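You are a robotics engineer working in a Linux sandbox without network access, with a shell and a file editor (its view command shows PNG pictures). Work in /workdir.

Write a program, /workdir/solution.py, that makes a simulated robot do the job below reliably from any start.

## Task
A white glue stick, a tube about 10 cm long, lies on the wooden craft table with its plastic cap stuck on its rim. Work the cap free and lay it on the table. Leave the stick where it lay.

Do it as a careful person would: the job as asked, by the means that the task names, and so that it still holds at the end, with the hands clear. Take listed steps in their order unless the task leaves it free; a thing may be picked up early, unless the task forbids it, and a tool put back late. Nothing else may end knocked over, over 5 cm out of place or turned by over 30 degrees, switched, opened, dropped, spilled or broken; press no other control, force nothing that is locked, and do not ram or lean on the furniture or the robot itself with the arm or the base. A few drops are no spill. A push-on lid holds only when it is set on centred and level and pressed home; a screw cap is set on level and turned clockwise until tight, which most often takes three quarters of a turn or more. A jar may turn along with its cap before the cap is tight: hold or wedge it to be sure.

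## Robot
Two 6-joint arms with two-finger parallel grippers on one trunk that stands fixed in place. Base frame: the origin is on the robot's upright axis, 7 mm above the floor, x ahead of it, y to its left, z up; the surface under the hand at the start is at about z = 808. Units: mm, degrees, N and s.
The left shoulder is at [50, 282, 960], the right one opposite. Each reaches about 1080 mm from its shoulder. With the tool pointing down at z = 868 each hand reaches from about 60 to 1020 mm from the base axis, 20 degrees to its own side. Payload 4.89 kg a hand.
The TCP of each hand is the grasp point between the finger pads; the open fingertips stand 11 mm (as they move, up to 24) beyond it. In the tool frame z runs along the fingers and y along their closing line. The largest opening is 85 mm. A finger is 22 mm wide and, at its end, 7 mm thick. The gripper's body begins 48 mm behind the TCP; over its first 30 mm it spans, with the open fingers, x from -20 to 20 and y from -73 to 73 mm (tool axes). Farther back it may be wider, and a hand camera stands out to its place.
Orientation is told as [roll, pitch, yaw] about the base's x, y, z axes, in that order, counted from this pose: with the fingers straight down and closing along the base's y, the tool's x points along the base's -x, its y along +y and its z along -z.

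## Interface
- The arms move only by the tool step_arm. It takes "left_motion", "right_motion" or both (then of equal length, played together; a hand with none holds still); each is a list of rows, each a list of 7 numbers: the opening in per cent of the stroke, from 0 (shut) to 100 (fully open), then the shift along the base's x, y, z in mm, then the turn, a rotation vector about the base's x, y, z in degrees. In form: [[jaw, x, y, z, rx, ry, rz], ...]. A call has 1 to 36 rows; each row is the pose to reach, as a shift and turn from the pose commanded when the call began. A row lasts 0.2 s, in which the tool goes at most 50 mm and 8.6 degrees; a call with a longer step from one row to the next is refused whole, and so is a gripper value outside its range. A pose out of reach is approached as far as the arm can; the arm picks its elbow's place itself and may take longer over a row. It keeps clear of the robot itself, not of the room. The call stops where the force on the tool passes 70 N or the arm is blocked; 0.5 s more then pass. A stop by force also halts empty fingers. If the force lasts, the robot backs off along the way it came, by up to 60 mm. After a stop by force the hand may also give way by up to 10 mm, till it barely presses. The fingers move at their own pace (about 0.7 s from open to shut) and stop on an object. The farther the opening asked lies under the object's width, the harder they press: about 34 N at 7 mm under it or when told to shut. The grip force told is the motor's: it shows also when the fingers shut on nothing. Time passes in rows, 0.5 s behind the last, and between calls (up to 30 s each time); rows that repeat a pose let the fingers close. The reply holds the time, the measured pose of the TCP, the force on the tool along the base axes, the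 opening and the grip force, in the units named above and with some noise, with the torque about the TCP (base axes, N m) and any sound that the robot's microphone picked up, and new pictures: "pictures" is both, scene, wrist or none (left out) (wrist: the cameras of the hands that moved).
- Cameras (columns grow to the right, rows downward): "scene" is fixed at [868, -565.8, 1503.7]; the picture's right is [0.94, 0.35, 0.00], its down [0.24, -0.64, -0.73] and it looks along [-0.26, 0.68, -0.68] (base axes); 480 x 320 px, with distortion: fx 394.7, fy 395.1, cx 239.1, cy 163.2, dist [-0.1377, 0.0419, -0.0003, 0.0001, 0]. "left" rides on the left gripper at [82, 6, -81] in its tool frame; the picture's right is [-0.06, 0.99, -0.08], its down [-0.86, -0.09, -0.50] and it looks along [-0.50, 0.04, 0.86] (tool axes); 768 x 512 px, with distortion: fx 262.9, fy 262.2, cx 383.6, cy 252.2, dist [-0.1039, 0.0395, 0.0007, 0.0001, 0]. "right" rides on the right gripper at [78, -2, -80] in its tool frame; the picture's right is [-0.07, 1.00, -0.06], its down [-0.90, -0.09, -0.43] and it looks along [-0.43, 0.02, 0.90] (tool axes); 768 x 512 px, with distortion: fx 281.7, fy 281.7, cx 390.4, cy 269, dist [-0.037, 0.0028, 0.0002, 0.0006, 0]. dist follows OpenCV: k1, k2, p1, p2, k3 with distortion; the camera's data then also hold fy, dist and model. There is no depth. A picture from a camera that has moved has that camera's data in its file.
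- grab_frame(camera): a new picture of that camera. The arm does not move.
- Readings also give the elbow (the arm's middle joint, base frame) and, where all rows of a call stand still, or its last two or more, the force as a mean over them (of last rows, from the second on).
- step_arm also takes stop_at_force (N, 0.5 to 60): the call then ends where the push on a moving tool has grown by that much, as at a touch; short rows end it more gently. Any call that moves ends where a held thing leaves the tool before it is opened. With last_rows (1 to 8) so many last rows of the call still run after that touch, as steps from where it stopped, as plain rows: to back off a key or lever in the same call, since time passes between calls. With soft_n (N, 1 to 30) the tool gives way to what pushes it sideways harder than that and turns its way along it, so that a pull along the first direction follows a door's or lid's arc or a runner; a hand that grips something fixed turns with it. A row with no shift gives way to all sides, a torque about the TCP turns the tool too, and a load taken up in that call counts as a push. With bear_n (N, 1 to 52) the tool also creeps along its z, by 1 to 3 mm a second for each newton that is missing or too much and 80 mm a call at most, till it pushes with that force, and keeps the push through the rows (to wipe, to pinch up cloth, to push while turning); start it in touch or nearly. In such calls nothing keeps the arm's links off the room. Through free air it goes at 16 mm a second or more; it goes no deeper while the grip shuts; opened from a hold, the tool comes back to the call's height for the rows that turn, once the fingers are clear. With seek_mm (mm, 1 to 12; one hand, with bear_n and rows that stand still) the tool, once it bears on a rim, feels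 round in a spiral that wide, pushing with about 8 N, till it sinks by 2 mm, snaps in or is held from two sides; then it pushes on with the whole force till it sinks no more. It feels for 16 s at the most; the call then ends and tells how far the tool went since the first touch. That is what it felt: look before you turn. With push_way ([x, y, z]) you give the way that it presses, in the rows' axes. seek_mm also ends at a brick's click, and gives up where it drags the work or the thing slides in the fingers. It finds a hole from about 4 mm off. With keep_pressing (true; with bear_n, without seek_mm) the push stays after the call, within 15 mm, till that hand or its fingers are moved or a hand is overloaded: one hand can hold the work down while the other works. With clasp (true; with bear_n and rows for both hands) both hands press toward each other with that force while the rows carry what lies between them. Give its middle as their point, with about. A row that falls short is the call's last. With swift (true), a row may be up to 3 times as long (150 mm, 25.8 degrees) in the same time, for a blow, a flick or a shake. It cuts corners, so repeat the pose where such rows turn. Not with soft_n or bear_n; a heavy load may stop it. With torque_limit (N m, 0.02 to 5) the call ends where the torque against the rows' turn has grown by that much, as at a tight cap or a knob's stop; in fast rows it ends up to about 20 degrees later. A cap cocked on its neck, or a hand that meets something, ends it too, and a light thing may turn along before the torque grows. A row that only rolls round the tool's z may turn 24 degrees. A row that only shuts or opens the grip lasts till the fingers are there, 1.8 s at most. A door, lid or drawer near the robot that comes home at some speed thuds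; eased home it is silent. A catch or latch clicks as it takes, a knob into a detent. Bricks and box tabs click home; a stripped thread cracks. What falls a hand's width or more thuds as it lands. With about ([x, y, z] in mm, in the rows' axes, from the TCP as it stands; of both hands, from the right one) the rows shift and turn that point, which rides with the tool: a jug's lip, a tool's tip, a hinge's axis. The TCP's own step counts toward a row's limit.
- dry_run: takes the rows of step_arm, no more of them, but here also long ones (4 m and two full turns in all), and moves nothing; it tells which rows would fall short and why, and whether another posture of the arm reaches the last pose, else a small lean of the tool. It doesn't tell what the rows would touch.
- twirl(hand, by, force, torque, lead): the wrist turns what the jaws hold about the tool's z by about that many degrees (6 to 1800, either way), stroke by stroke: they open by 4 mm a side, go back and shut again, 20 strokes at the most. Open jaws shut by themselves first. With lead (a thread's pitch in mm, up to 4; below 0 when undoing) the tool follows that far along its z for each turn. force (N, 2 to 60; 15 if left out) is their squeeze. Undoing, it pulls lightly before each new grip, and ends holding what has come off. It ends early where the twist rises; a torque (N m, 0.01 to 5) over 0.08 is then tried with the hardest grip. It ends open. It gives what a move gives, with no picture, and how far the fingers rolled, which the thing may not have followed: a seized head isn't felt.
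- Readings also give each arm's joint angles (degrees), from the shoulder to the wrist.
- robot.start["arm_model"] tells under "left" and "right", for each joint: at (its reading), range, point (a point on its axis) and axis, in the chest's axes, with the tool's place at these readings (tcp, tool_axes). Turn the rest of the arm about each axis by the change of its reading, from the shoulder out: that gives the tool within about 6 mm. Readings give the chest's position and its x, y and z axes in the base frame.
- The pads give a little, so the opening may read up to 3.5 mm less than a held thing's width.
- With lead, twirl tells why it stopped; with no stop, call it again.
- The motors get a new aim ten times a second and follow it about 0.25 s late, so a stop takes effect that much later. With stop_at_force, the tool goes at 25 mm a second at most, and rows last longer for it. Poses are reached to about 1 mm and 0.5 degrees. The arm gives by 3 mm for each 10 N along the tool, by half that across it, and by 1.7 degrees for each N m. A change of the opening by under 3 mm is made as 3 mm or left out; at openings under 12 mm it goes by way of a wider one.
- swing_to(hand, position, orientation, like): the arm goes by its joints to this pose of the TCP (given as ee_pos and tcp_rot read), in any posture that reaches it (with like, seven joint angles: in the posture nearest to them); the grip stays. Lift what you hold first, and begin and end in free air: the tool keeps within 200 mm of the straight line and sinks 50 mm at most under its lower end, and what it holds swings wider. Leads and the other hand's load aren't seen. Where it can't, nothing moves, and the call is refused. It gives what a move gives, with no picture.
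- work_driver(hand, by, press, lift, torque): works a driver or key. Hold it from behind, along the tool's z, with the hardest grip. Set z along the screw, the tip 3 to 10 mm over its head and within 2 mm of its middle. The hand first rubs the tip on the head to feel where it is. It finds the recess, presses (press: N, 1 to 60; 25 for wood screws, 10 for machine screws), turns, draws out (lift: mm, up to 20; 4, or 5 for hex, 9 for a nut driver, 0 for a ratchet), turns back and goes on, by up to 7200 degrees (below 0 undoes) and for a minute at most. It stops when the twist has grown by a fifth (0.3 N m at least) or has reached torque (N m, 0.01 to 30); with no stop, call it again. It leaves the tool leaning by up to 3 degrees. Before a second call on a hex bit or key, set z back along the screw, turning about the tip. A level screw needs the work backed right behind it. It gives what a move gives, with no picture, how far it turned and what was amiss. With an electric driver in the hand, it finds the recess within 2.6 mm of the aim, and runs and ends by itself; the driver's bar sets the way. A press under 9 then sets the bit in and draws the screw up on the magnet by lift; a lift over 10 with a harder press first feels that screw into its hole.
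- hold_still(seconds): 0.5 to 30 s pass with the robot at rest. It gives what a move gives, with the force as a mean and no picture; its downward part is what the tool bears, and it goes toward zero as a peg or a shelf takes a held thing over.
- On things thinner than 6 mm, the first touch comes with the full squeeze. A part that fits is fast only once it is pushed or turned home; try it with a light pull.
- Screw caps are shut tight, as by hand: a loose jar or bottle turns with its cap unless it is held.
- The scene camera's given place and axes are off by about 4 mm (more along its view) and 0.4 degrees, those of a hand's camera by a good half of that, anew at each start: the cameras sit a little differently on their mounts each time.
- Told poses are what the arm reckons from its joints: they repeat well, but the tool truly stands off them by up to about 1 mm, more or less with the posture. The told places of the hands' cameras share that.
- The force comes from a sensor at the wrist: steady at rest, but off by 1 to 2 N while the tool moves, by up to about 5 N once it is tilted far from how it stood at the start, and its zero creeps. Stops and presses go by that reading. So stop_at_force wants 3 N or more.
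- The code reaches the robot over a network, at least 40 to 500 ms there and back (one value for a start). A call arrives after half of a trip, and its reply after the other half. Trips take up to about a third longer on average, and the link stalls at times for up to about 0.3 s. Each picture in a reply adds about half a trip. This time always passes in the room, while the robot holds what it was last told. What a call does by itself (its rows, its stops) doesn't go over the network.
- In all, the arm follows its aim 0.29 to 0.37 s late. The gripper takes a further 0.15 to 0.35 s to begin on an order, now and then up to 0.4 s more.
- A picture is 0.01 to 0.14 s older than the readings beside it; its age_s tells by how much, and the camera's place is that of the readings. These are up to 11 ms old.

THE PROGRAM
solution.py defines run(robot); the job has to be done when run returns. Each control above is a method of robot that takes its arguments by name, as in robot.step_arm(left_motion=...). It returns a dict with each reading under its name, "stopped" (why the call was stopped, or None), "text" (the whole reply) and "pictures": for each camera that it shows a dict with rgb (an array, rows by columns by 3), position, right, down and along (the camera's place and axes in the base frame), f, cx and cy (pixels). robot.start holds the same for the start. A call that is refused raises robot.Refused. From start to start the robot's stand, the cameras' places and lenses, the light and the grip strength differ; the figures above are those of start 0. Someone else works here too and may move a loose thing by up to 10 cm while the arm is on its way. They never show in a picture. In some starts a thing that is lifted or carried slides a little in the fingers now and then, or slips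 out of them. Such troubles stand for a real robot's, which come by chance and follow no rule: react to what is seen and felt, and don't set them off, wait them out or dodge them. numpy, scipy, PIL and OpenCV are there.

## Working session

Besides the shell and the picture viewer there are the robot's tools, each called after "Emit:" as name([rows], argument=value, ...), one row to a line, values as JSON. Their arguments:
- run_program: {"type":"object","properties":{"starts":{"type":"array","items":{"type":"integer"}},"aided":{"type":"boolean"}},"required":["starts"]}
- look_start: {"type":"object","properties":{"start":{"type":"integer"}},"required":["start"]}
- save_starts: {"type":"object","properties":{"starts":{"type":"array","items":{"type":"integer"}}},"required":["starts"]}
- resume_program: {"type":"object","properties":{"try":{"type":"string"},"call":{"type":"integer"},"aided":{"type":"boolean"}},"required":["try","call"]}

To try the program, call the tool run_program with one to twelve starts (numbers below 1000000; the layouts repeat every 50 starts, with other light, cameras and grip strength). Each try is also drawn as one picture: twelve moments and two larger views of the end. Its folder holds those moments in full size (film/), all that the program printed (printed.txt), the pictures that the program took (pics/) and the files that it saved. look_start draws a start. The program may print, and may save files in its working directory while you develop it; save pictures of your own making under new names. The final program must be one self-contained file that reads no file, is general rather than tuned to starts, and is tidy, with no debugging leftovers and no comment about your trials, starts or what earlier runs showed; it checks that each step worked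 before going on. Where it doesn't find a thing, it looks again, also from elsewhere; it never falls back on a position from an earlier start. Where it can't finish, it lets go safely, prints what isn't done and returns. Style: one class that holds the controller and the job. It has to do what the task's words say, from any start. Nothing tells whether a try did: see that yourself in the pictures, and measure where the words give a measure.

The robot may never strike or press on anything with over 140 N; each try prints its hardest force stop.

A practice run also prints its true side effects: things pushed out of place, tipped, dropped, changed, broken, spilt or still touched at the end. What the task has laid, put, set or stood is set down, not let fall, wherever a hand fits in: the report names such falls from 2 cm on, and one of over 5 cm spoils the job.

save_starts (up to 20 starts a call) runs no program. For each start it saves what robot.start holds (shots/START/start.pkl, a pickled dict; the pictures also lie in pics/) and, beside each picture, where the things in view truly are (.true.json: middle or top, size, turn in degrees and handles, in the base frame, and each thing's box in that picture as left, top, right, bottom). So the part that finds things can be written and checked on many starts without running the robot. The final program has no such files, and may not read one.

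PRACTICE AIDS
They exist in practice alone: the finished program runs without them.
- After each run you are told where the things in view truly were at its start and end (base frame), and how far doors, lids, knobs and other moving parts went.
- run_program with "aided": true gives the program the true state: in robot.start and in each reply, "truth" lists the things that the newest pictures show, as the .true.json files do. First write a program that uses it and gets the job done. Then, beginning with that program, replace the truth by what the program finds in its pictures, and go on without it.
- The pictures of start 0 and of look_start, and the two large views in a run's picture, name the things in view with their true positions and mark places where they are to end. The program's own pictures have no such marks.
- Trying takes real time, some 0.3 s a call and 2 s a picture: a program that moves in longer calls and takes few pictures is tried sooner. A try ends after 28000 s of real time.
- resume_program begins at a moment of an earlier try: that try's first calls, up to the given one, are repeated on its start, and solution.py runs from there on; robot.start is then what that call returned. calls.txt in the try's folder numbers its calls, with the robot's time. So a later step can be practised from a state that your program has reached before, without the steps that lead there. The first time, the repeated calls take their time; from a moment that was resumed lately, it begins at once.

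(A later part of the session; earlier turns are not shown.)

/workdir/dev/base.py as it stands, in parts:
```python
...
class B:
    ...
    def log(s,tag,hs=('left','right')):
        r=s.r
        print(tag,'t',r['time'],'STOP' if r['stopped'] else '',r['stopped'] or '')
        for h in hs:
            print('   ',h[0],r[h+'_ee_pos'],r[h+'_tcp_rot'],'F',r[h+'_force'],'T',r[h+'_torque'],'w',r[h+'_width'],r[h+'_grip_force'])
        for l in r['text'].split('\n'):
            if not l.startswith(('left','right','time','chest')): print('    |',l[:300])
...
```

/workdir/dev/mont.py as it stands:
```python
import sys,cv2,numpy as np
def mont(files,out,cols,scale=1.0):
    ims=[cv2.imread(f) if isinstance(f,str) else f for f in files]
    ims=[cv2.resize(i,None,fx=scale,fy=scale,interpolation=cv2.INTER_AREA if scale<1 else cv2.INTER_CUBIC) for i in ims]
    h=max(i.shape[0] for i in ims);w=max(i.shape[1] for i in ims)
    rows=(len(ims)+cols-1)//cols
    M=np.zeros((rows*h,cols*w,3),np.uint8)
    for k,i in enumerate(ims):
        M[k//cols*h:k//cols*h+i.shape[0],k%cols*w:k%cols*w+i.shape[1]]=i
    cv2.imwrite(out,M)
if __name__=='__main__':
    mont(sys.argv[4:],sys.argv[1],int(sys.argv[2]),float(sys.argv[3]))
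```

View /tmp/ends.png

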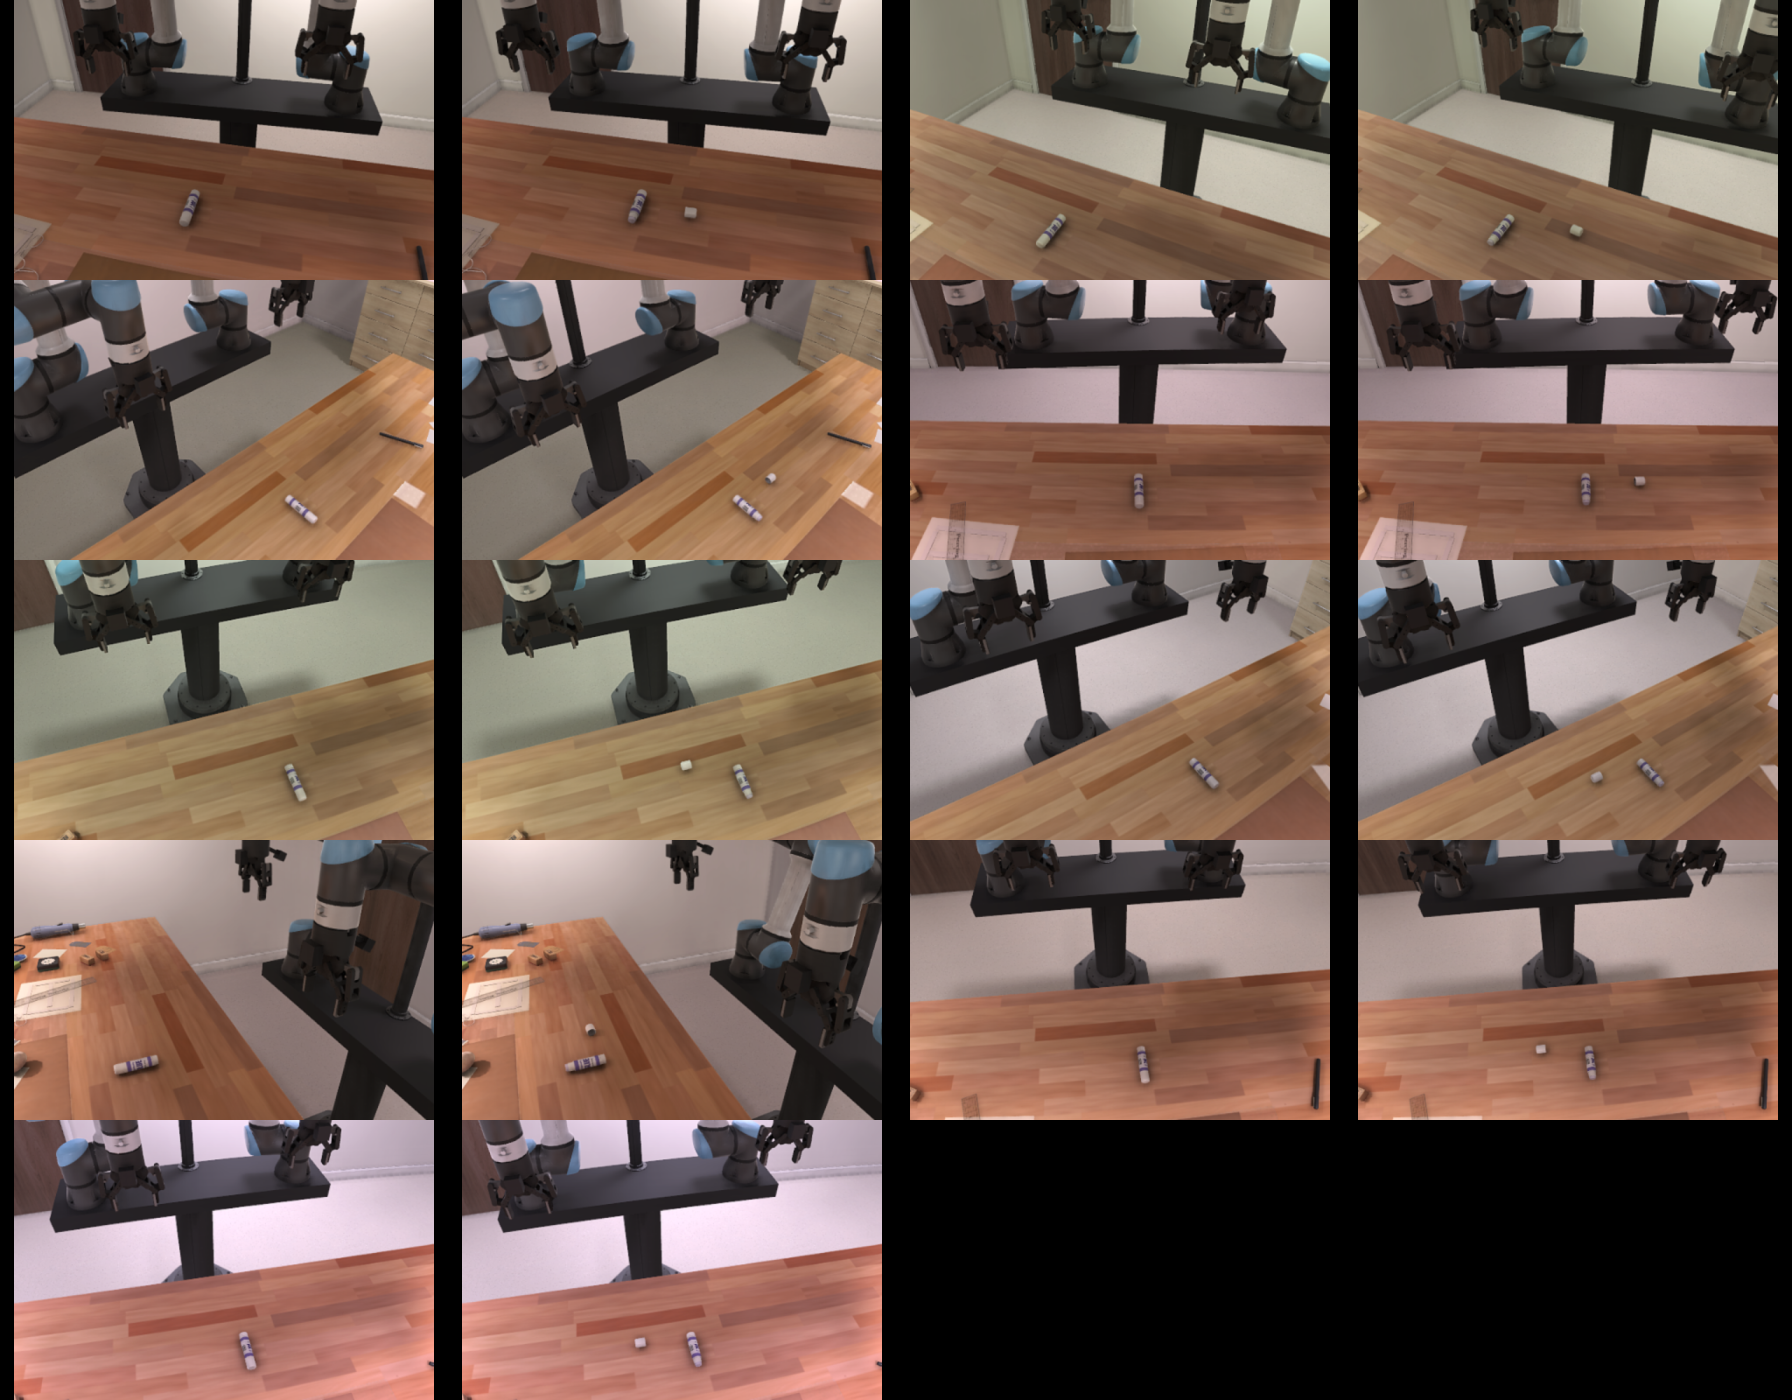

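Emit:
run_program(starts=[221,222,223,224,225,226,227,228,229,230,231,232])

```text
start 221: the program ran to its end; ended at 117 s after 59 calls; force stops 0; side effects: none; picture: runs/012_start221/film.png
truly, at the start (base frame, mm): glue stick middle [753.0, 96.0, 947.0], turned -86.0 degrees
truly, at the end (base frame, mm): glue stick middle [751.0, 93.0, 947.0], turned -86.0 degrees
truly, parts that move: tweezers arm turns from 3 (shut) to 0 (open) degrees: 2.6 at the start, 2.6 to 2.6 on the way, 2.6 at the end
Done: the cap lies on the table and the stick is where it lay.

start 222: the program ran to its end; ended at 120 s after 59 calls; force stops 0; side effects: none; picture: runs/012_start222/film.png
truly, at the start (base frame, mm): glue stick middle [756.0, -21.0, 953.0], turned -97.0 degrees
truly, at the end (base frame, mm): glue stick middle [755.0, -22.0, 953.0], turned -96.0 degrees
Done: the cap lies on the table and the stick is where it lay.

start 223: the program ran to its end; ended at 109 s after 59 calls; force stops 0; side effects: none; picture: runs/012_start223/film.png
truly, at the start (base frame, mm): glue stick middle [805.0, -6.0, 937.0], turned -93.0 degrees
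truly, at the end (base frame, mm): glue stick middle [804.0, -7.0, 937.0], turned -93.0 degrees; glue stick cap middle [801.0, 115.0, 937.0], turned 0.0 degrees
Done: the cap lies on the table and the stick is where it lay.

start 224: the program ran to its end; ended at 118 s after 59 calls; force stops 0; side effects: none; picture: runs/012_start224/film.png
truly, at the start (base frame, mm): glue stick middle [911.0, 49.0, 820.0], turned -85.0 degrees
truly, at the end (base frame, mm): glue stick middle [911.0, 50.0, 820.0], turned -85.0 degrees
truly, parts that move: tweezers arm turns from 3 (shut) to 0 (open) degrees: 2.6 at the start, 2.6 to 2.6 on the way, 2.6 at the end
Done: the cap lies on the table and the stick is where it lay.

start 225: the program ran to its end; ended at 106 s after 59 calls; force stops 0; side effects: none; picture: runs/012_start225/film.png
truly, at the start (base frame, mm): glue stick middle [798.0, 26.0, 924.0], turned -89.0 degrees; glue stick cap middle [838.0, 26.0, 924.0], turned -89.0 degrees
truly, at the end (base frame, mm): glue stick middle [799.0, 27.0, 924.0], turned -89.0 degrees; glue stick cap middle [795.0, -97.0, 923.0], turned 180.0 degrees
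Done: the cap lies on the table and the stick is where it lay.

start 226: the program ran to its end; ended at 100 s after 59 calls; force stops 0; side effects: none; picture: runs/012_start226/film.png
truly, at the start (base frame, mm): glue stick middle [822.0, 2.0, 840.0], turned -90.0 degrees; hello stamp middle [841.0, -501.0, 842.0], turned -57.0 degrees; glue stick cap middle [858.0, 1.0, 840.0], turned -90.0 degrees; foam-taped card layer middle [1000.0, -358.0, 831.0], turned -93.0 degrees; clear piercing ruler middle [1001.0, -367.0, 834.0], turned -164.0 degrees; thanks stamp middle [926.0, -511.0, 842.0], turned -129.0 degrees
truly, at the end (base frame, mm): glue stick middle [823.0, -3.0, 840.0], turned -91.0 degrees; glue stick cap middle [799.0, -119.0, 839.0], turned 179.0 degrees; hello stamp middle [841.0, -501.0, 842.0], turned -57.0 degrees; foam-taped card layer middle [1000.0, -358.0, 831.0], turned -93.0 degrees; clear piercing ruler middle [1001.0, -367.0, 834.0], turned -164.0 degrees; brown powdered gift tag middle [856.0, -636.0, 830.0], turned -28.0 degrees
Done: the cap lies on the table and the stick is where it lay.

start 227: the program ran to its end; ended at 108 s after 59 calls; force stops 0; side effects: none; picture: runs/012_start227/film.png
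truly, at the start (base frame, mm): glue stick middle [809.0, -23.0, 956.0], turned -95.0 degrees
truly, at the end (base frame, mm): glue stick middle [808.0, -22.0, 956.0], turned -96.0 degrees
Done: the cap lies on the table and the stick is where it lay.

start 228: the program ran to its end; ended at 152 s after 86 calls; force stops 0; side effects: none; picture: runs/012_start228/film.png
truly, at the start (base frame, mm): glue stick middle [872.0, 62.0, 854.0], turned -87.0 degrees
truly, at the end (base frame, mm): glue stick middle [872.0, 52.0, 854.0], turned -88.0 degrees; hello stamp middle [887.0, -530.0, 856.0], turned -99.0 degrees; glue stick cap middle [836.0, -56.0, 854.0], turned -180.0 degrees; thanks stamp middle [944.0, -504.0, 856.0], turned -103.0 degrees
A hand lost its hold in the pull.
The stick slipped out of the fingers.
Done: the cap lies on the table and the stick is where it lay.

start 229: the program ran to its end; ended at 115 s after 59 calls; force stops 0; side effects: none; picture: runs/012_start229/film.png
truly, at the start (base frame, mm): glue stick middle [806.0, -68.0, 919.0], turned -94.0 degrees; glue stick cap middle [845.0, -71.0, 919.0], turned -94.0 degrees
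truly, at the end (base frame, mm): glue stick middle [806.0, -69.0, 919.0], turned -94.0 degrees; glue stick cap middle [800.0, 48.0, 919.0], turned 0.0 degrees
Done: the cap lies on the table and the stick is where it lay.

start 230: the program ran to its end; ended at 108 s after 59 calls; force stops 0; side effects: none; picture: runs/012_start230/film.png
truly, at the start (base frame, mm): glue stick middle [888.0, 43.0, 834.0], turned -85.0 degrees
truly, at the end (base frame, mm): glue stick middle [888.0, 43.0, 834.0], turned -85.0 degrees
Done: the cap lies on the table and the stick is where it lay.

start 231: the program ran to its end; ended at 107 s after 59 calls; force stops 0; side effects: none; picture: runs/012_start231/film.png
truly, at the start (base frame, mm): glue stick middle [863.0, -4.0, 920.0], turned -91.0 degrees
truly, at the end (base frame, mm): glue stick middle [863.0, -5.0, 920.0], turned -91.0 degrees; glue stick cap middle [800.0, 112.0, 920.0], turned 0.0 degrees; black fine-liner pen middle [979.0, 459.0, 915.0], turned -105.0 degrees
Done: the cap lies on the table and the stick is where it lay.

start 232: the program ran to its end; ended at 127 s after 59 calls; force stops 0; side effects: none; picture: runs/012_start232/film.png
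truly, at the start (base frame, mm): glue stick middle [824.0, 59.0, 917.0], turned -85.0 degrees
truly, at the end (base frame, mm): glue stick middle [823.0, 60.0, 917.0], turned -85.0 degrees
Done: the cap lies on the table and the stick is where it lay.
```

```bash
cd /workdir && cut -c1-200 runs/012_start228/log.txt | sed -n 45,220p; ls runs/012_start228/pics | grep png
```

```text
grab_frame inspect>look_from>snap t=None  
    fit capped [839.   61.9] a-90.4 k1.03 q0.96 w0.38 p0.35 True
dry_run work>ready_to_pull>in_reach t=None every row is in reach 
step_arm pull_cap>travel>move t=44.0  
    r [838.0, 3.9, 960.4] [0.0, -20.2, 89.7] F[0.3, 0.4, -0.8] w85.2 g0.0
grab_frame work>pull_cap>snap t=None  
    fit capped [839.2  63.4] a-90.2 k1.05 q0.96 w0.45 p0.35 True
step_arm take>travel>move t=46.6  
    l [838.8, 75.9, 900.7] [-0.3, -19.7, -90.2] F[-0.5, 0.5, 0.2] w46.1 g0.0
    r [838.8, 14.2, 900.8] [0.0, -20.2, 89.6] F[0.5, 0.5, -0.4] w46.1 g0.1
step_arm pull_cap>take>move t=49.0  
    l [838.8, 75.7, 870.8] [-0.3, -19.7, -90.2] F[0.0, 0.1, 0.0] w46.1 g0.0
    r [839.1, 14.5, 871.3] [0.0, -20.2, 89.6] F[0.9, 0.7, -0.3] w46.1 g0.0
grab_frame take>still_there>snap t=None  
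step_arm take>set_fingers>move t=50.9  
    l [838.8, 75.6, 870.9] [-0.3, -19.7, -90.2] F[0.1, 0.3, -0.1] w19.9 g36.2
step_arm take>set_fingers>move t=53.2  
    r [838.7, 14.5, 871.4] [0.1, -20.2, 89.7] F[-1.9, 1.0, -0.6] w19.9 g36.0
step_arm work>pull_cap>move t=54.2  
    l [839.3, 75.8, 874.3] [-0.2, -19.7, -90.1] F[1.0, -0.2, -1.4] w19.9 g35.8
    r [838.5, 14.3, 874.7] [0.0, -20.2, 89.6] F[-0.4, 1.7, -0.3] w19.9 g36.2
step_arm work>pull_cap>move t=57.7 stopped in row 14 (right hand): the held thing left the tool; the commanded pose is now the measured one 
    r [838.7, -16.9, 875.1] [0.0, -20.2, 89.7] F[0.9, 1.0, -0.8] w0.0 g26.1
step_arm pull_cap>set_down>move t=59.1  
    l [839.1, 75.8, 871.0] [-0.2, -19.8, -90.2] F[-0.4, -0.8, 3.1] w19.9 g36.1
step_arm set_down>set_fingers>move t=60.7  
    l [838.9, 75.9, 869.3] [-0.2, -19.7, -90.2] F[-0.5, 0.2, 0.3] w46.1 g0.0
step_arm rise>travel>move t=62.8  
    l [838.7, 75.9, 959.4] [-0.2, -19.7, -90.2] F[0.0, 0.5, -0.4] w46.1 g0.0
    r [838.4, -17.1, 959.9] [-0.1, -20.2, 89.6] F[1.1, 0.7, -1.2] w46.3 g0.1
dry_run inspect>plan_grip>in_reach t=None every row is in reach 
step_arm park>travel>move t=66.8  
    r [644.5, -319.9, 1098.4] [0.0, 0.0, 0.0] F[-0.2, 0.1, -0.3] w85.2 g0.0
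step_arm look_from>travel>move t=68.5  
    l [838.8, 75.6, 960.0] [-0.2, -19.7, -90.3] F[0.0, 0.6, -0.7] w84.7 g0.0
grab_frame inspect>look_from>snap t=None  
    fit capped [837.7  61.9] a-90.5 k1.03 q0.97 w0.39 p0.34 True
dry_run work>ready_to_pull>in_reach t=None every row is in reach 
step_arm pull_cap>travel>move t=73.8  
    r [836.9, 1.0, 961.0] [-0.1, -19.8, 89.3] F[0.3, 0.6, -0.7] w85.2 g0.0
grab_frame work>pull_cap>snap t=None  
    fit capped [837.9  63.3] a-90.4 k1.05 q0.96 w0.45 p0.34 True
step_arm take>travel>move t=76.3  
    l [837.6, 75.6, 900.3] [-0.3, -19.7, -90.2] F[0.3, 0.1, 0.0] w46.1 g0.0
    r [837.2, 11.4, 900.6] [-0.2, -19.9, 89.4] F[0.2, 0.5, -0.7] w46.3 g0.1
step_arm pull_cap>take>move t=78.7  
    l [837.8, 75.6, 870.3] [-0.2, -19.7, -90.2] F[-0.2, 0.2, 0.1] w46.1 g0.0
    r [837.0, 11.3, 871.1] [-0.2, -19.9, 89.4] F[0.7, 0.7, -0.5] w46.3 g0.1
grab_frame take>still_there>snap t=None  
step_arm take>set_fingers>move t=81.0  
    l [837.8, 75.6, 870.2] [-0.2, -19.7, -90.2] F[-0.2, 0.2, -0.2] w19.9 g35.4
step_arm take>set_fingers>move t=83.1  
    r [836.9, 11.2, 870.8] [-0.2, -19.9, 89.3] F[0.8, 0.7, -0.4] w19.9 g35.9
step_arm work>pull_cap>move t=84.2  
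    l [838.0, 75.3, 874.2] [-0.2, -19.7, -90.2] F[-0.2, 0.3, -0.7] w19.9 g35.8
    r [837.0, 11.4, 874.8] [-0.2, -19.9, 89.3] F[0.6, 1.0, -0.9] w19.9 g35.9
step_arm work>pull_cap>move t=92.0  pop
    r [836.8, -68.2, 875.1] [0.0, -20.1, 89.4] F[0.3, 0.9, -1.2] w19.9 g35.7
step_arm pull_cap>set_down>move t=93.4  
    r [836.9, -68.1, 870.9] [0.0, -20.1, 89.4] F[0.8, 0.9, -0.4] w19.9 g35.7
step_arm set_down>set_fingers>move t=95.0  
    r [837.0, -68.3, 869.5] [0.0, -20.1, 89.4] F[0.6, 1.1, -0.2] w46.1 g0.0
step_arm pull_cap>set_down>move t=96.4  
    l [837.8, 75.8, 870.0] [-0.2, -19.8, -90.2] F[-0.2, 0.3, 1.7] w19.9 g36.2
step_arm set_down>set_fingers>move t=97.8  
    l [837.9, 75.6, 869.0] [-0.2, -19.8, -90.2] F[0.1, 0.2, 0.1] w46.1 g0.1
step_arm rise>travel>move t=99.9  
    l [837.3, 75.9, 959.3] [-0.2, -19.8, -90.2] F[-0.1, 0.4, -0.8] w46.1 g0.1
    r [837.0, -68.4, 960.3] [0.0, -20.1, 89.4] F[0.4, 0.7, -1.1] w46.1 g0.0
dry_run inspect>plan_grip>in_reach t=None every row is in reach 
step_arm park>travel>move t=103.8  
    r [644.3, -319.8, 1098.3] [0.0, -0.1, 0.0] F[0.2, 0.0, 0.0] w84.7 g0.1
step_arm look_from>travel>move t=105.5  
    l [837.6, 75.6, 960.3] [-0.2, -19.8, -90.3] F[-0.5, 0.2, -0.6] w84.7 g0.0
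grab_frame inspect>look_from>snap t=None  
    fit open [836.5  61.7] a-90.5 k1.03 q0.96 w0.40 p0.35 True
    fit open [835.  -84.6] a-89.7 k1.03 q0.88 w0.36 p-0.26 False
step_arm take>travel>move t=108.5  
    l [836.4, 74.7, 900.7] [-0.2, -19.8, -90.2] F[-0.3, 0.3, 0.0] w46.1 g0.1
step_arm carry>take>move t=110.9  
    l [836.6, 74.4, 870.9] [-0.2, -19.8, -90.3] F[0.0, 0.4, -0.2] w46.1 g0.0
grab_frame take>still_there>snap t=None  
step_arm take>set_fingers>move t=113.5  
    l [836.6, 74.3, 870.8] [-0.2, -19.8, -90.2] F[0.3, 0.0, -0.2] w19.9 g35.5
step_arm work>carry>move t=115.1  
    l [836.5, 74.3, 886.6] [-0.2, -19.8, -90.3] F[-0.5, 0.3, -0.9] w19.9 g35.5
step_arm work>carry>move t=118.9  
    l [858.3, 61.0, 886.4] [-0.1, -19.7, 2.8] F[0.8, -1.7, -0.3] w14.4 g36.0
step_arm rise>travel>move t=120.7  
    l [858.6, 61.1, 959.6] [-0.2, -19.7, 2.8] F[0.8, -2.0, -0.1] w46.1 g0.1
dry_run inspect>plan_grip>in_reach t=None every row is in reach 
step_arm look_from>travel>move t=122.5  
    l [858.4, 61.0, 960.5] [-0.2, -19.7, 2.8] F[0.8, -2.0, -0.6] w84.7 g0.0
grab_frame inspect>look_from>snap t=None  
    fit open [866.8  59.5] a-8.1 k1.04 q0.97 w0.40 p0.31 True
    fit None
step_arm take>travel>move t=125.8  
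    l [853.4, 60.8, 900.6] [0.0, -19.6, -7.9] F[1.0, -1.8, 0.4] w46.1 g0.0
step_arm carry>take>move t=128.2  
    l [853.2, 60.8, 870.4] [0.0, -19.6, -7.9] F[0.9, -1.4, 0.2] w46.1 g0.1
grab_frame take>still_there>snap t=None  
step_arm take>set_fingers>move t=130.0  
    l [853.1, 60.8, 870.3] [0.0, -19.6, -7.9] F[1.1, -1.5, 0.1] w20.9 g35.3
step_arm work>carry>move t=131.7  
    l [852.9, 60.8, 886.2] [0.0, -19.6, -7.9] F[1.0, -1.4, -0.7] w20.9 g35.3
step_arm work>carry>move t=132.9  
    l [858.2, 60.7, 886.8] [-0.1, -19.5, 2.6] F[0.3, -1.6, -0.3] w20.9 g36.4
step_arm carry>set_down>move t=135.5  
    l [858.3, 60.9, 870.3] [-0.1, -19.6, 2.6] F[1.5, -1.6, 2.3] w20.4 g36.3
step_arm set_down>set_fingers>move t=136.9  
    l [858.3, 60.9, 869.4] [-0.1, -19.6, 2.6] F[0.8, -1.7, 0.1] w46.3 g0.0
step_arm rise>travel>move t=138.9  
    l [858.8, 60.8, 959.9] [-0.1, -19.6, 2.6] F[0.9, -1.8, -0.4] w46.3 g0.1
dry_run inspect>plan_grip>in_reach t=None every row is in reach 
step_arm look_from>travel>move t=140.8  
    l [858.8, 61.0, 960.6] [-0.1, -19.6, 2.6] F[1.0, -2.0, -1.1] w85.2 g0.0
grab_frame inspect>look_from>snap t=None  
    fit open [872.2  51.4] a1.9 k1.04 q0.96 w0.39 p0.31 True
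    fit open [836.6 -86.2] a-89.2 k1.05 q0.72 w0.26 p-0.18 False
step_arm park>travel>move t=146.0  
    l [491.3, 319.6, 1131.8] [-0.3, 0.0, 0.3] F[0.1, 0.4, 0.1] w85.2 g0.0
step_arm look_from>travel>move t=148.6  
    r [831.3, -56.9, 991.5] [0.0, -19.8, 45.0] F[-0.2, 0.3, -0.6] w84.7 g0.1
grab_frame confirm>look_from>snap t=None  
    fit cap [836.6 -54.1] a-89.6 k1.06 q0.97 w0.47 pinf True
    fit cap [895.5  54.5] a6.1 k1.14 q0.58 w0.41 pinf False
    fit cap [844.1  52.7] a4.5 k1.11 q0.72 w0.43 pinf True
step_arm park>travel>move t=152.1  
    r [644.2, -319.5, 1098.9] [0.1, -0.2, 0.1] F[0.0, -0.2, 0.3] w84.7 g0.1
grab_frame work>confirm>snap t=None  
    fit open [873.8  46.2] a1.8 k1.05 q0.97 w0.41 p0.28 True
    fit open [838.1 -90.4] a-89.9 k1.01 q0.83 w0.34 p-0.26 False
000_left.png
000_right.png
000_scene.png
005_left.png
012_left.png
013_scene.png
016_left.png
028_left.png
032_right.png
035_left.png
050_left.png
054_right.png
057_left.png
075_left.png
079_left.png
087_left.png
091_left.png
102_left.png
106_right.png
108_scene.png
```

View /workdir/runs/012_start228/film.png

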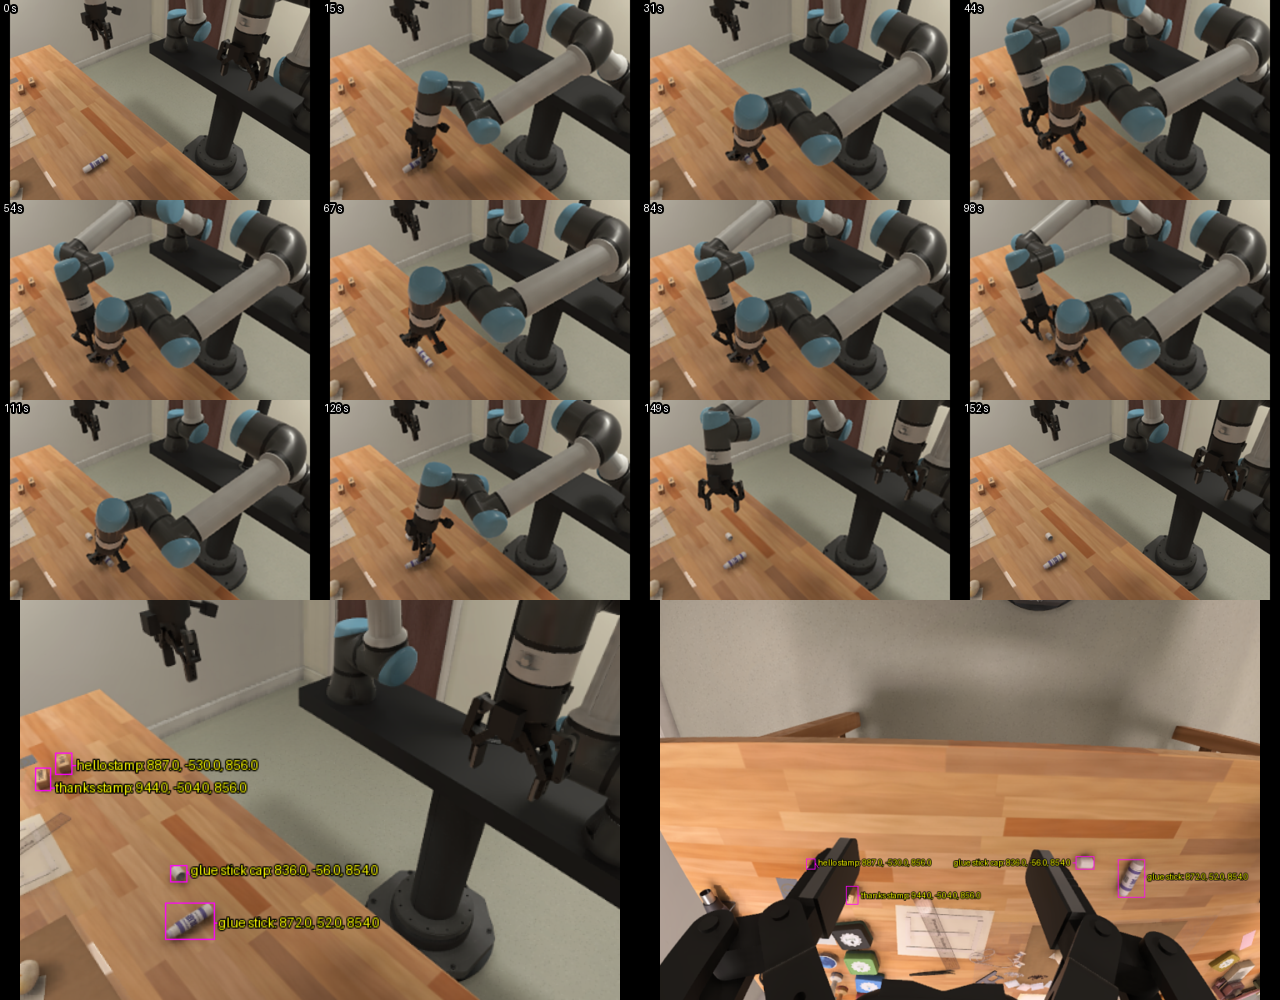

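```bash
cd /workdir && cut -c1-160 runs/012_start228/calls.txt | sed -n 25,50p; ls dev; cat dev/base.py | head -80
```

```text
25 44.0 s step_arm
26 44.2 s grab_frame
27 46.6 s step_arm
28 49.0 s step_arm
29 49.1 s grab_frame
30 50.9 s step_arm
31 53.2 s step_arm
32 54.2 s step_arm
33 57.7 s step_arm
34 59.1 s step_arm
35 60.7 s step_arm
36 62.8 s step_arm
37 62.9 s dry_run
38 66.8 s step_arm
39 68.5 s step_arm
40 68.6 s grab_frame
41 70.0 s dry_run
42 73.8 s step_arm
43 73.9 s grab_frame
44 76.3 s step_arm
45 78.7 s step_arm
46 78.8 s grab_frame
47 81.0 s step_arm
48 83.1 s step_arm
49 84.2 s step_arm
50 92.0 s step_arm
base.py
crops.py
e1.py
e2.py
e3.py
e4.py
io_.py
logwrap.py
m1.png
m2.png
main.py
mont.py
o1.txt
o2.txt
prof.py
t1.py
t2.py
t3.py
vision.py
import numpy as np, cv2, pickle
from scipy.spatial.transform import Rotation as Rot
DOWN=np.diag([-1.,1.,-1.]); UP=np.array([0,0,1.])
def tool(yaw,lean,roll=0):
    return (Rot.from_euler('z',yaw,degrees=True)*Rot.from_euler('x',roll,degrees=True)*Rot.from_euler('y',-lean,degrees=True)).as_matrix()@DOWN
def heading(yaw): return np.array([np.cos(np.radians(yaw)),np.sin(np.radians(yaw)),0])
class B:
    def __init__(s,robot):
        s.robot=robot; s.r=robot.start; s.jaw={'left':100,'right':100}
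    def pose(s,h):
        return np.array(s.r[h+'_ee_pos']),Rot.from_euler('xyz',s.r[h+'_tcp_rot'],degrees=True).as_matrix()@DOWN
    def log(s,tag,hs=('left','right')):
        r=s.r
        print(tag,'t',r['time'],'STOP' if r['stopped'] else '',r['stopped'] or '')
        for h in hs:
            print('   ',h[0],r[h+'_ee_pos'],r[h+'_tcp_rot'],'F',r[h+'_force'],'T',r[h+'_torque'],'w',r[h+'_width'],r[h+'_grip_force'])
        for l in r['text'].split('\n'):
            if not l.startswith(('left','right','time','chest')): print('    |',l[:300])
    def move(s,tag,speed=40,turn=8,hold=0,pictures=None,**kw):
        tg={h:kw.pop(h) for h in('left','right') if h in kw}
        D={};n=1
        for h,(p,R,w) in tg.items():
            p0,R0=s.pose(h)
            d=np.zeros(3) if p is None else np.array(p)-p0
            v=np.zeros(3) if R is None else Rot.from_matrix(R@R0.T).as_rotvec(degrees=True)
            if w is not None: s.jaw[h]=w/85*100
            D[h]=np.r_[d,v]; n=max(n,int(np.ceil(max(np.linalg.norm(d)/speed,np.linalg.norm(v)/turn))))
        n=min(n,36-hold)
        for h in D: kw[h+'_motion']=[[s.jaw[h]]+list(map(float,D[h]*min(1,(i+1)/n))) for i in range(n+hold)]
        if pictures: kw['pictures']=pictures
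        s.r=s.robot.step_arm(**kw); s.log(tag,[h for h in('left','right') if h+'_motion' in kw]); (s.truth() if kw.get('pictures') else 0); return s.r
    def rows(s,tag,**kw):
        for h in('left','right'):
            if h in kw: kw[h+'_motion']=[[s.jaw[h]]+list(map(float,x)) for x in kw.pop(h)]
        s.r=s.robot.step_arm(**kw); s.log(tag,[h for h in('left','right') if h+'_motion' in kw]); (s.truth() if kw.get('pictures') else 0); return s.r
    def truth(s):
        T=s.r.get('truth')
        print('    truth',[(t['name'][-3:],t['centre'],t['yaw'],t['tilt']) for t in T or [] if 'glue' in t['name']])
        return T
```

```bash
cd /workdir && cat > dev/e5.py <<'EOF'

def run(robot):
    b=B(robot); b.jaw={'left':0,'right':0}; b.log('start')
    for i in range(16):
        r=robot.step_arm(right_motion=[[0,0,-2.0,0,0,0,0]], **({'pictures':'wrist'} if i in (0,6,9,12,15) else {}))
        print(i, r['right_ee_pos'], r['right_tcp_rot'], r['left_ee_pos'], 'FR', r['right_force'], 'FL', r['left_force'], 'TR', r['right_torque'], r['right_width'], r['right_grip_force'], r['left_width'], r['stopped'], r.get('heard'))
EOF
cat dev/base.py dev/e5.py > solution.py
```

```text
(no output)
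```

Emit:
resume_program(try="012_start228", call=32)

```text
start 228: the program ran to its end; ended at 71 s after 16 calls; force stops 0; side effects: glue stick was pushed out of place; glue stick is still touched; picture: runs/013_start228/film.png
truly, at the start (base frame, mm): glue stick middle [872.0, 62.0, 854.0], turned -87.0 degrees
truly, at the end (base frame, mm): glue stick middle [838.0, 60.0, 857.0], turned -180.0 degrees; glue stick cap middle [838.0, 24.0, 857.0], turned -180.0 degrees; egg-shaped blending sponge middle [1120.0, -8.0, 864.0]; small square card middle [1134.0, 10.0, 845.0], turned -112.0 degrees; brown craft sheet middle [1157.0, 96.0, 845.0], turned -87.0 degrees; foam-taped card layer middle [1075.0, -299.0, 845.0], turned -90.0 degrees; clear piercing ruler middle [1077.0, -309.0, 848.0], turned -161.0 degrees; clear table mat middle [1223.0, 83.0, 844.0], turned -87.0 degrees; fine-liner cap middle [941.0, 473.0, 849.0], turned -143.0 degrees; large square card middle [1238.0, 198.0, 845.0], turned -89.0 degrees; pink flowered swatch middle [1278.0, 56.0, 846.0], turned -42.0 degrees; grey checked swatch middle [1283.0, 17.0, 846.0], turned -106.0 degrees
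6] [838.9, 74.6, 874.4] FR [0.0, 3.9, -0.6] FL [0.7, -2.8, -0.8] TR [-0.08, 0.16, 0.04] 19.9 35.8 19.9 None None
1 [838.0, 12.4, 874.8] [0.0, -20.4, 89.6] [838.6, 73.7, 874.2] FR [0.2, 5.7, -0.8] FL [0.5, -4.9, -1.1] TR [-0.01, 0.14, 0.03] 19.9 36.4 19.9 None None
2 [838.2, 11.4, 874.6] [0.1, -20.5, 89.7] [838.7, 73.0, 874.2] FR [-0.4, 8.4, -0.6] FL [1.1, -6.9, -1.5] TR [-0.03, 0.17, 0.03] 19.9 36.3 19.9 None None
3 [837.8, 10.3, 874.5] [0.1, -20.5, 89.7] [838.7, 72.0, 874.0] FR [-0.5, 10.0, -0.3] FL [1.0, -9.5, -1.8] TR [0.08, 0.12, 0.01] 19.9 35.1 19.9 None None
4 [837.1, 9.3, 874.3] [0.1, -20.6, 89.7] [838.1, 71.0, 874.0] FR [0.8, 12.0, -0.1] FL [-0.3, -11.1, -1.5] TR [0.07, 0.12, -0.03] 19.9 36.1 19.9 None None
5 [837.5, 8.4, 874.4] [0.1, -20.7, 89.8] [838.3, 70.1, 873.9] FR [-0.7, 15.0, 0.9] FL [0.6, -13.7, -2.0] TR [0.03, 0.07, -0.02] 19.9 35.5 19.9 None None
6 [836.9, 7.3, 874.6] [0.0, -20.8, 89.8] [837.8, 69.1, 873.9] FR [0.6, 17.7, 0.2] FL [0.0, -16.3, -1.0] TR [0.0, 0.1, -0.04] 19.9 35.6 19.9 None None
7 [836.6, 6.0, 874.5] [0.0, -20.8, 89.8] [837.3, 67.8, 874.0] FR [0.9, 20.5, -0.2] FL [0.0, -19.2, -1.7] TR [0.03, 0.12, -0.04] 19.9 35.6 19.9 None None
8 [836.9, 5.2, 874.6] [0.0, -20.9, 89.8] [837.6, 67.3, 874.0] FR [0.2, 22.2, -0.6] FL [0.4, -20.8, -1.2] TR [0.12, 0.12, -0.03] 19.9 36.2 19.9 None None
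9 [836.6, 4.2, 874.7] [0.0, -21.0, 89.9] [837.3, 66.0, 874.4] FR [0.0, 25.5, -0.3] FL [0.4, -23.9, -1.2] TR [0.07, 0.14, -0.03] 19.9 35.9 19.9 None None
10 [836.2, 3.0, 874.9] [0.0, -21.0, 89.8] [837.0, 65.2, 874.3] FR [1.0, 27.6, -0.2] FL [-0.3, -26.1, -1.1] TR [0.09, 0.12, -0.08] 19.9 36.1 19.9 None None
11 [838.7, -9.5, 875.1] [0.0, -20.2, 89.6] [838.9, 75.9, 874.4] FR [0.3, 0.4, -1.2] FL [-0.1, 0.3, -0.8] TR [0.0, 0.03, 0.03] 0.0 26.2 19.9 stopped in row 1 (right hand): the held thing left the tool; the commanded pose is now the measured one None
12 [839.0, -11.8, 874.9] [0.0, -20.2, 89.6] [838.9, 75.8, 874.3] FR [0.2, 0.9, -1.0] FL [-0.4, 0.1, -0.8] TR [-0.08, 0.03, 0.0] 0.0 25.7 19.9 None None
13 [838.7, -13.8, 874.8] [0.0, -20.2, 89.6] [838.9, 75.8, 874.4] FR [0.6, 0.6, -0.9] FL [-0.3, 0.1, -0.8] TR [-0.05, 0.09, 0.03] 0.0 26.0 19.9 None None
14 [838.7, -15.3, 874.7] [0.0, -20.2, 89.6] [838.9, 75.8, 874.4] FR [0.6, 0.4, -0.6] FL [0.1, 0.5, -0.2] TR [-0.04, 0.1, 0.03] 0.0 26.2 19.9 None None
15 [838.9, -17.6, 875.0] [0.0, -20.2, 89.7] [838.9, 75.8, 874.3] FR [0.7, 0.4, -0.9] FL [-0.4, 0.1, -0.7] TR [-0.01, 0.09, 0.04] 0.0 25.8 19.9 None None
```

Emit:
resume_program(try="012_start228", call=49)

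```text
start 228: the program ran to its end; ended at 101 s after 16 calls; force stops 0; side effects: glue stick was pushed out of place; glue stick is still touched; glue stick/cap is still touched; picture: runs/014_start228/film.png
truly, at the start (base frame, mm): glue stick middle [872.0, 62.0, 854.0], turned -87.0 degrees
truly, at the end (base frame, mm): glue stick middle [837.0, 60.0, 855.0], turned -175.0 degrees; glue stick cap middle [838.0, -8.0, 858.0], turned 179.0 degrees; egg-shaped blending sponge middle [1120.0, -8.0, 864.0]; small square card middle [1134.0, 10.0, 845.0], turned -112.0 degrees; blue thread bobbin middle [1139.0, -106.0, 846.0], turned -125.0 degrees; brown craft sheet middle [1157.0, 96.0, 845.0], turned -87.0 degrees; pink thread bobbin middle [1164.0, -110.0, 847.0], turned -72.0 degrees; grey thread bobbin middle [1184.0, -97.0, 846.0], turned -119.0 degrees; foam-taped card layer middle [1075.0, -299.0, 845.0], turned -90.0 degrees; white twine middle [1163.0, -186.0, 846.0]; clear piercing ruler middle [1077.0, -309.0, 848.0], turned -161.0 degrees; clear table mat middle [1223.0, 83.0, 844.0], turned -87.0 degrees; large square card middle [1238.0, 198.0, 845.0], turned -89.0 degrees; grey sewing machine cut-out middle [1264.0, -158.0, 846.0], turned -34.0 degrees
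 [-0.09, 0.07, -0.01] w 19.9 35.9
0 [836.9, 10.5, 875.1] [-0.2, -20.0, 89.3] [837.7, 74.6, 874.3] FR [0.4, 3.0, -1.1] FL [0.0, -2.0, -1.1] TR [0.0, 0.09, 0.01] 19.9 35.8 19.9 None None
1 [836.8, 9.6, 875.0] [-0.2, -20.0, 89.3] [837.5, 73.7, 874.2] FR [0.1, 5.9, -0.9] FL [0.4, -4.5, -1.0] TR [-0.05, 0.07, 0.0] 19.9 36.4 19.9 None None
2 [836.8, 8.4, 875.0] [-0.2, -20.1, 89.4] [837.4, 72.7, 874.3] FR [0.2, 8.6, -1.1] FL [0.3, -7.0, -0.6] TR [-0.03, 0.09, -0.01] 19.9 36.8 19.9 None None
3 [836.5, 7.5, 875.2] [-0.2, -20.1, 89.4] [837.3, 72.2, 874.4] FR [0.5, 10.0, -1.4] FL [-0.2, -8.6, -0.4] TR [-0.02, 0.09, -0.01] 19.9 34.9 19.9 None None
4 [836.2, 6.6, 875.3] [-0.2, -20.2, 89.4] [837.2, 71.1, 874.6] FR [0.1, 12.1, -1.7] FL [-0.2, -10.6, -0.3] TR [0.01, 0.06, -0.04] 19.9 36.1 19.9 None None
5 [835.8, 5.5, 875.3] [-0.3, -20.3, 89.4] [837.0, 70.0, 874.5] FR [0.5, 15.3, -1.9] FL [0.0, -13.6, -0.5] TR [0.02, 0.04, -0.06] 19.9 35.5 19.9 None None
6 [836.1, 4.4, 875.4] [-0.3, -20.4, 89.5] [836.8, 69.1, 874.5] FR [0.5, 17.8, -1.6] FL [0.0, -15.9, -0.2] TR [-0.02, 0.11, -0.04] 19.9 35.8 19.9 None None
7 [835.7, 3.5, 875.7] [-0.3, -20.5, 89.5] [836.6, 67.8, 874.7] FR [0.6, 20.5, -1.7] FL [0.2, -19.2, 0.1] TR [0.0, 0.11, -0.04] 19.9 36.1 19.9 None None
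8 [835.6, 2.5, 875.3] [-0.3, -20.5, 89.5] [836.3, 67.3, 874.6] FR [0.6, 22.0, -1.7] FL [-0.1, -20.6, 0.2] TR [0.05, 0.05, -0.07] 19.9 36.2 19.9 None None
9 [835.2, 1.5, 875.4] [-0.3, -20.6, 89.6] [836.1, 66.1, 874.7] FR [1.1, 24.7, -1.5] FL [-0.6, -23.5, -0.7] TR [0.14, 0.12, -0.06] 19.9 35.7 19.9 None None
10 [835.1, 0.4, 875.6] [-0.3, -20.7, 89.6] [836.1, 65.2, 874.9] FR [0.8, 27.7, -1.9] FL [-0.5, -26.0, 0.5] TR [0.04, 0.06, -0.1] 19.9 36.3 19.9 None None
11 [835.3, -0.4, 875.4] [-0.3, -20.8, 89.6] [836.0, 64.5, 874.6] FR [-0.6, 29.3, -1.3] FL [0.1, -28.0, -0.6] TR [0.17, 0.03, -0.08] 19.9 35.7 19.9 None None
12 [834.8, -1.7, 875.2] [-0.3, -20.9, 89.6] [835.6, 63.3, 874.4] FR [0.6, 32.3, -0.6] FL [-0.7, -31.4, -0.7] TR [0.19, 0.01, -0.12] 19.9 35.6 19.9 None None
13 [837.6, -16.1, 874.9] [-0.2, -19.9, 89.4] [837.7, 75.8, 874.3] FR [0.4, 0.7, -1.4] FL [-0.2, 0.3, -0.9] TR [-0.03, 0.06, 0.02] 19.9 35.8 19.9 None pop
14 [837.2, -18.2, 875.1] [-0.2, -19.9, 89.4] [837.6, 75.6, 874.2] FR [0.6, 0.6, -0.9] FL [-0.3, 0.3, -0.7] TR [-0.05, 0.08, 0.03] 19.9 35.9 19.9 None None
15 [837.6, -20.7, 875.2] [-0.2, -19.9, 89.4] [837.6, 75.6, 874.2] FR [0.8, 1.3, -0.8] FL [0.4, 0.3, -0.6] TR [-0.15, 0.11, 0.03] 19.9 36.3 19.9 None None
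```

```bash
cd /workdir && cat dev/e2.py dev/e3.py dev/e4.py | cut -c1-220; ls runs/013_start228/pics | tail -22
```

```text
def run(robot):
    b=B(robot)
    def get():
        t=[t for t in b.r['truth'] if t['name']=='glue stick'][0]
        return np.array(t['centre']),t['size'][2]/79,t['yaw']+90
    b.truth(); c,k,yaw=get(); rad=10*k; table=c[2]-rad
    H,C=('right','left') if c[1]<0 else ('left','right'); sg=1 if H=='right' else -1
    lean=20
    def grip(pt,yaw,lean,clear=2):
        R=tool(yaw,lean); l=np.radians(lean)
        h=clear+24*np.cos(l)+11*np.sin(l)-rad
        return pt-R[:,2]*h/np.cos(l),R
    p,R=grip(c-heading(yaw)*8*k,yaw,lean)
    b.move('look',**{H:(p+UP*120-heading(yaw)*30,tool(yaw,10),85)},pictures='both')
    c,k,yaw=get(); p,R=grip(c-heading(yaw)*8*k,yaw,lean)
    b.move('look2',**{H:(p+UP*40,R,85)},pictures='both')
    c,k,yaw=get(); p,R=grip(c-heading(yaw)*8*k,yaw,lean)
    b.move('look3',**{H:(p+UP*35,R,40)},pictures='wrist')
    b.move('down',**{H:(p-UP*12,R,40)},speed=3,stop_at_force=5,pictures='wrist')
    q=b.pose(H)[0]; print('TOUCH height',q[2]-table,'k',k)
    p=np.r_[p[:2],q[2]+1.5]
    b.move('up',**{H:(p,R,40)})
    b.move('shut',**{H:(None,None,0)},pictures='wrist')
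    b.move('lift',**{H:(p+UP*12,R,0)},speed=5,pictures='wrist')
    W=np.array([c[0]-70,0,c[2]+12])
    T=Rot.from_euler('z',90*sg-yaw,degrees=True).as_matrix()
    p2,R2=W+T@(p-c),T@R
    b.move('carry',**{H:(p2,R2,0)},speed=25,turn=6,pictures='wrist')
    a=heading(90*sg)
    p3,R3=grip(W+a*41*k,-90*sg,20); p3[2]=p2[2]
    b.move('cap look',**{C:(p3+a*30+UP*70,R3,85)},pictures='wrist')
    b.move('cap pre',**{C:(p3+a*30,R3,45)},pictures='wrist')
    b.move('cap in',**{C:(p3,R3,45)},speed=10,stop_at_force=8)
    b.move('cap shut',**{C:(None,None,0)},pictures='wrist')
    for i in range(14):
        b.rows('pull',**{C:[np.r_[a*(6 if i<2 else 3),0,0,0]]*3})
        if 'pop' in b.r['text'] or abs(b.r[C+'_force'][1])<3: break
    b.rows('apart',**{C:[np.r_[a*8*(i+1),0,0,0] for i in range(6)],H:[np.zeros(6)]*6},pictures='both')
    q=b.pose(C)[0]
    b.move('cap down',**{C:(q-UP*20,None,0)},speed=2,stop_at_force=3,pictures='wrist')
    b.move('cap open',**{C:(None,None,45)},pictures='wrist')
    b.move('cap up',**{C:(q+UP*60,None,45)},speed=10,pictures='wrist')
    b.move('cap away',**{C:(q+UP*150+a*150,None,85)},pictures='wrist')
    b.move('back',**{H:(p+UP*12,R,0)},speed=25,turn=6,pictures='wrist')
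    b.move('stick down',**{H:(p-UP*8,R,0)},speed=2,stop_at_force=3,pictures='wrist')
    b.move('open',**{H:(None,None,45)},pictures='wrist')
    b.move('up',**{H:(p+UP*60,R,45)},speed=10,pictures='wrist')
    b.move('away',**{H:(p+UP*120-heading(yaw)*30,tool(yaw,10),85)},pictures='both')
    b.r=robot.hold_still(seconds=10)
    b.move('end',**{H:(np.array(robot.start[H+'_ee_pos']),tool(0,0),85)},pictures='both')
def run(robot):
    b=B(robot); b.jaw={'left':0,'right':0}
    C,H='left','right'; a=np.array([0,1.,0])
    b.move('open',**{C:(None,None,30)})
    b.move('light',**{C:(None,None,21)})
    for i in range(16):
        b.rows('pull',**{C:[np.r_[a*3,0,0,0]]*3})
        if 'pop' in b.r['text']: break
    b.rows('look',**{C:[np.zeros(6)]*2},pictures='wrist')
def run(robot):
    b=B(robot)
    for rows in ([[100,100,100,-100,0,-20,0]],[[100,100,100,-100,0,-20,0],[100,450,300,-200,0,-20,0],[100,100,100,-100,0,-20,0]]):
        r=robot.dry_run(right_motion=rows); print({k:v for k,v in r.items() if k!='pictures'})
    out=[]
    for lean,w in ((20,46),(20,20),(35,46),(45,46)):
        b.move('pre',right=([760,-200,850],tool(0,lean),w),hold=4)
        b.move('down',right=([760,-200,820],tool(0,lean),w),speed=2,stop_at_force=5)
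        out.append((lean,w,round(b.pose('right')[0][2]-808,1)))
        b.move('up',right=([760,-200,880],tool(0,lean),w))
    print(out)
042_right.json
042_right.png
049_right.json
049_right.png
053_right.json
053_right.png
056_right.json
056_right.png
060_right.json
060_right.png
```

```bash
cd /workdir && python3 - <<'EOF'
import cv2,glob,sys
sys.path.insert(0,'dev')
from mont import mont
ims=[]
for r in ('013','014'):
    fs=sorted(glob.glob(f'runs/{r}_start228/pics/*right.png'))[-5:]
    print(fs)
    ims+=[cv2.imread(f)[150:420,240:540] for f in fs]
mont(ims,'/tmp/m.png',5,1.2)
EOF
```

```text
['runs/013_start228/pics/042_right.png', 'runs/013_start228/pics/049_right.png', 'runs/013_start228/pics/053_right.png', 'runs/013_start228/pics/056_right.png', 'runs/013_start228/pics/060_right.png']
['runs/014_start228/pics/066_right.png', 'runs/014_start228/pics/073_right.png', 'runs/014_start228/pics/076_right.png', 'runs/014_start228/pics/080_right.png', 'runs/014_start228/pics/084_right.png']
```

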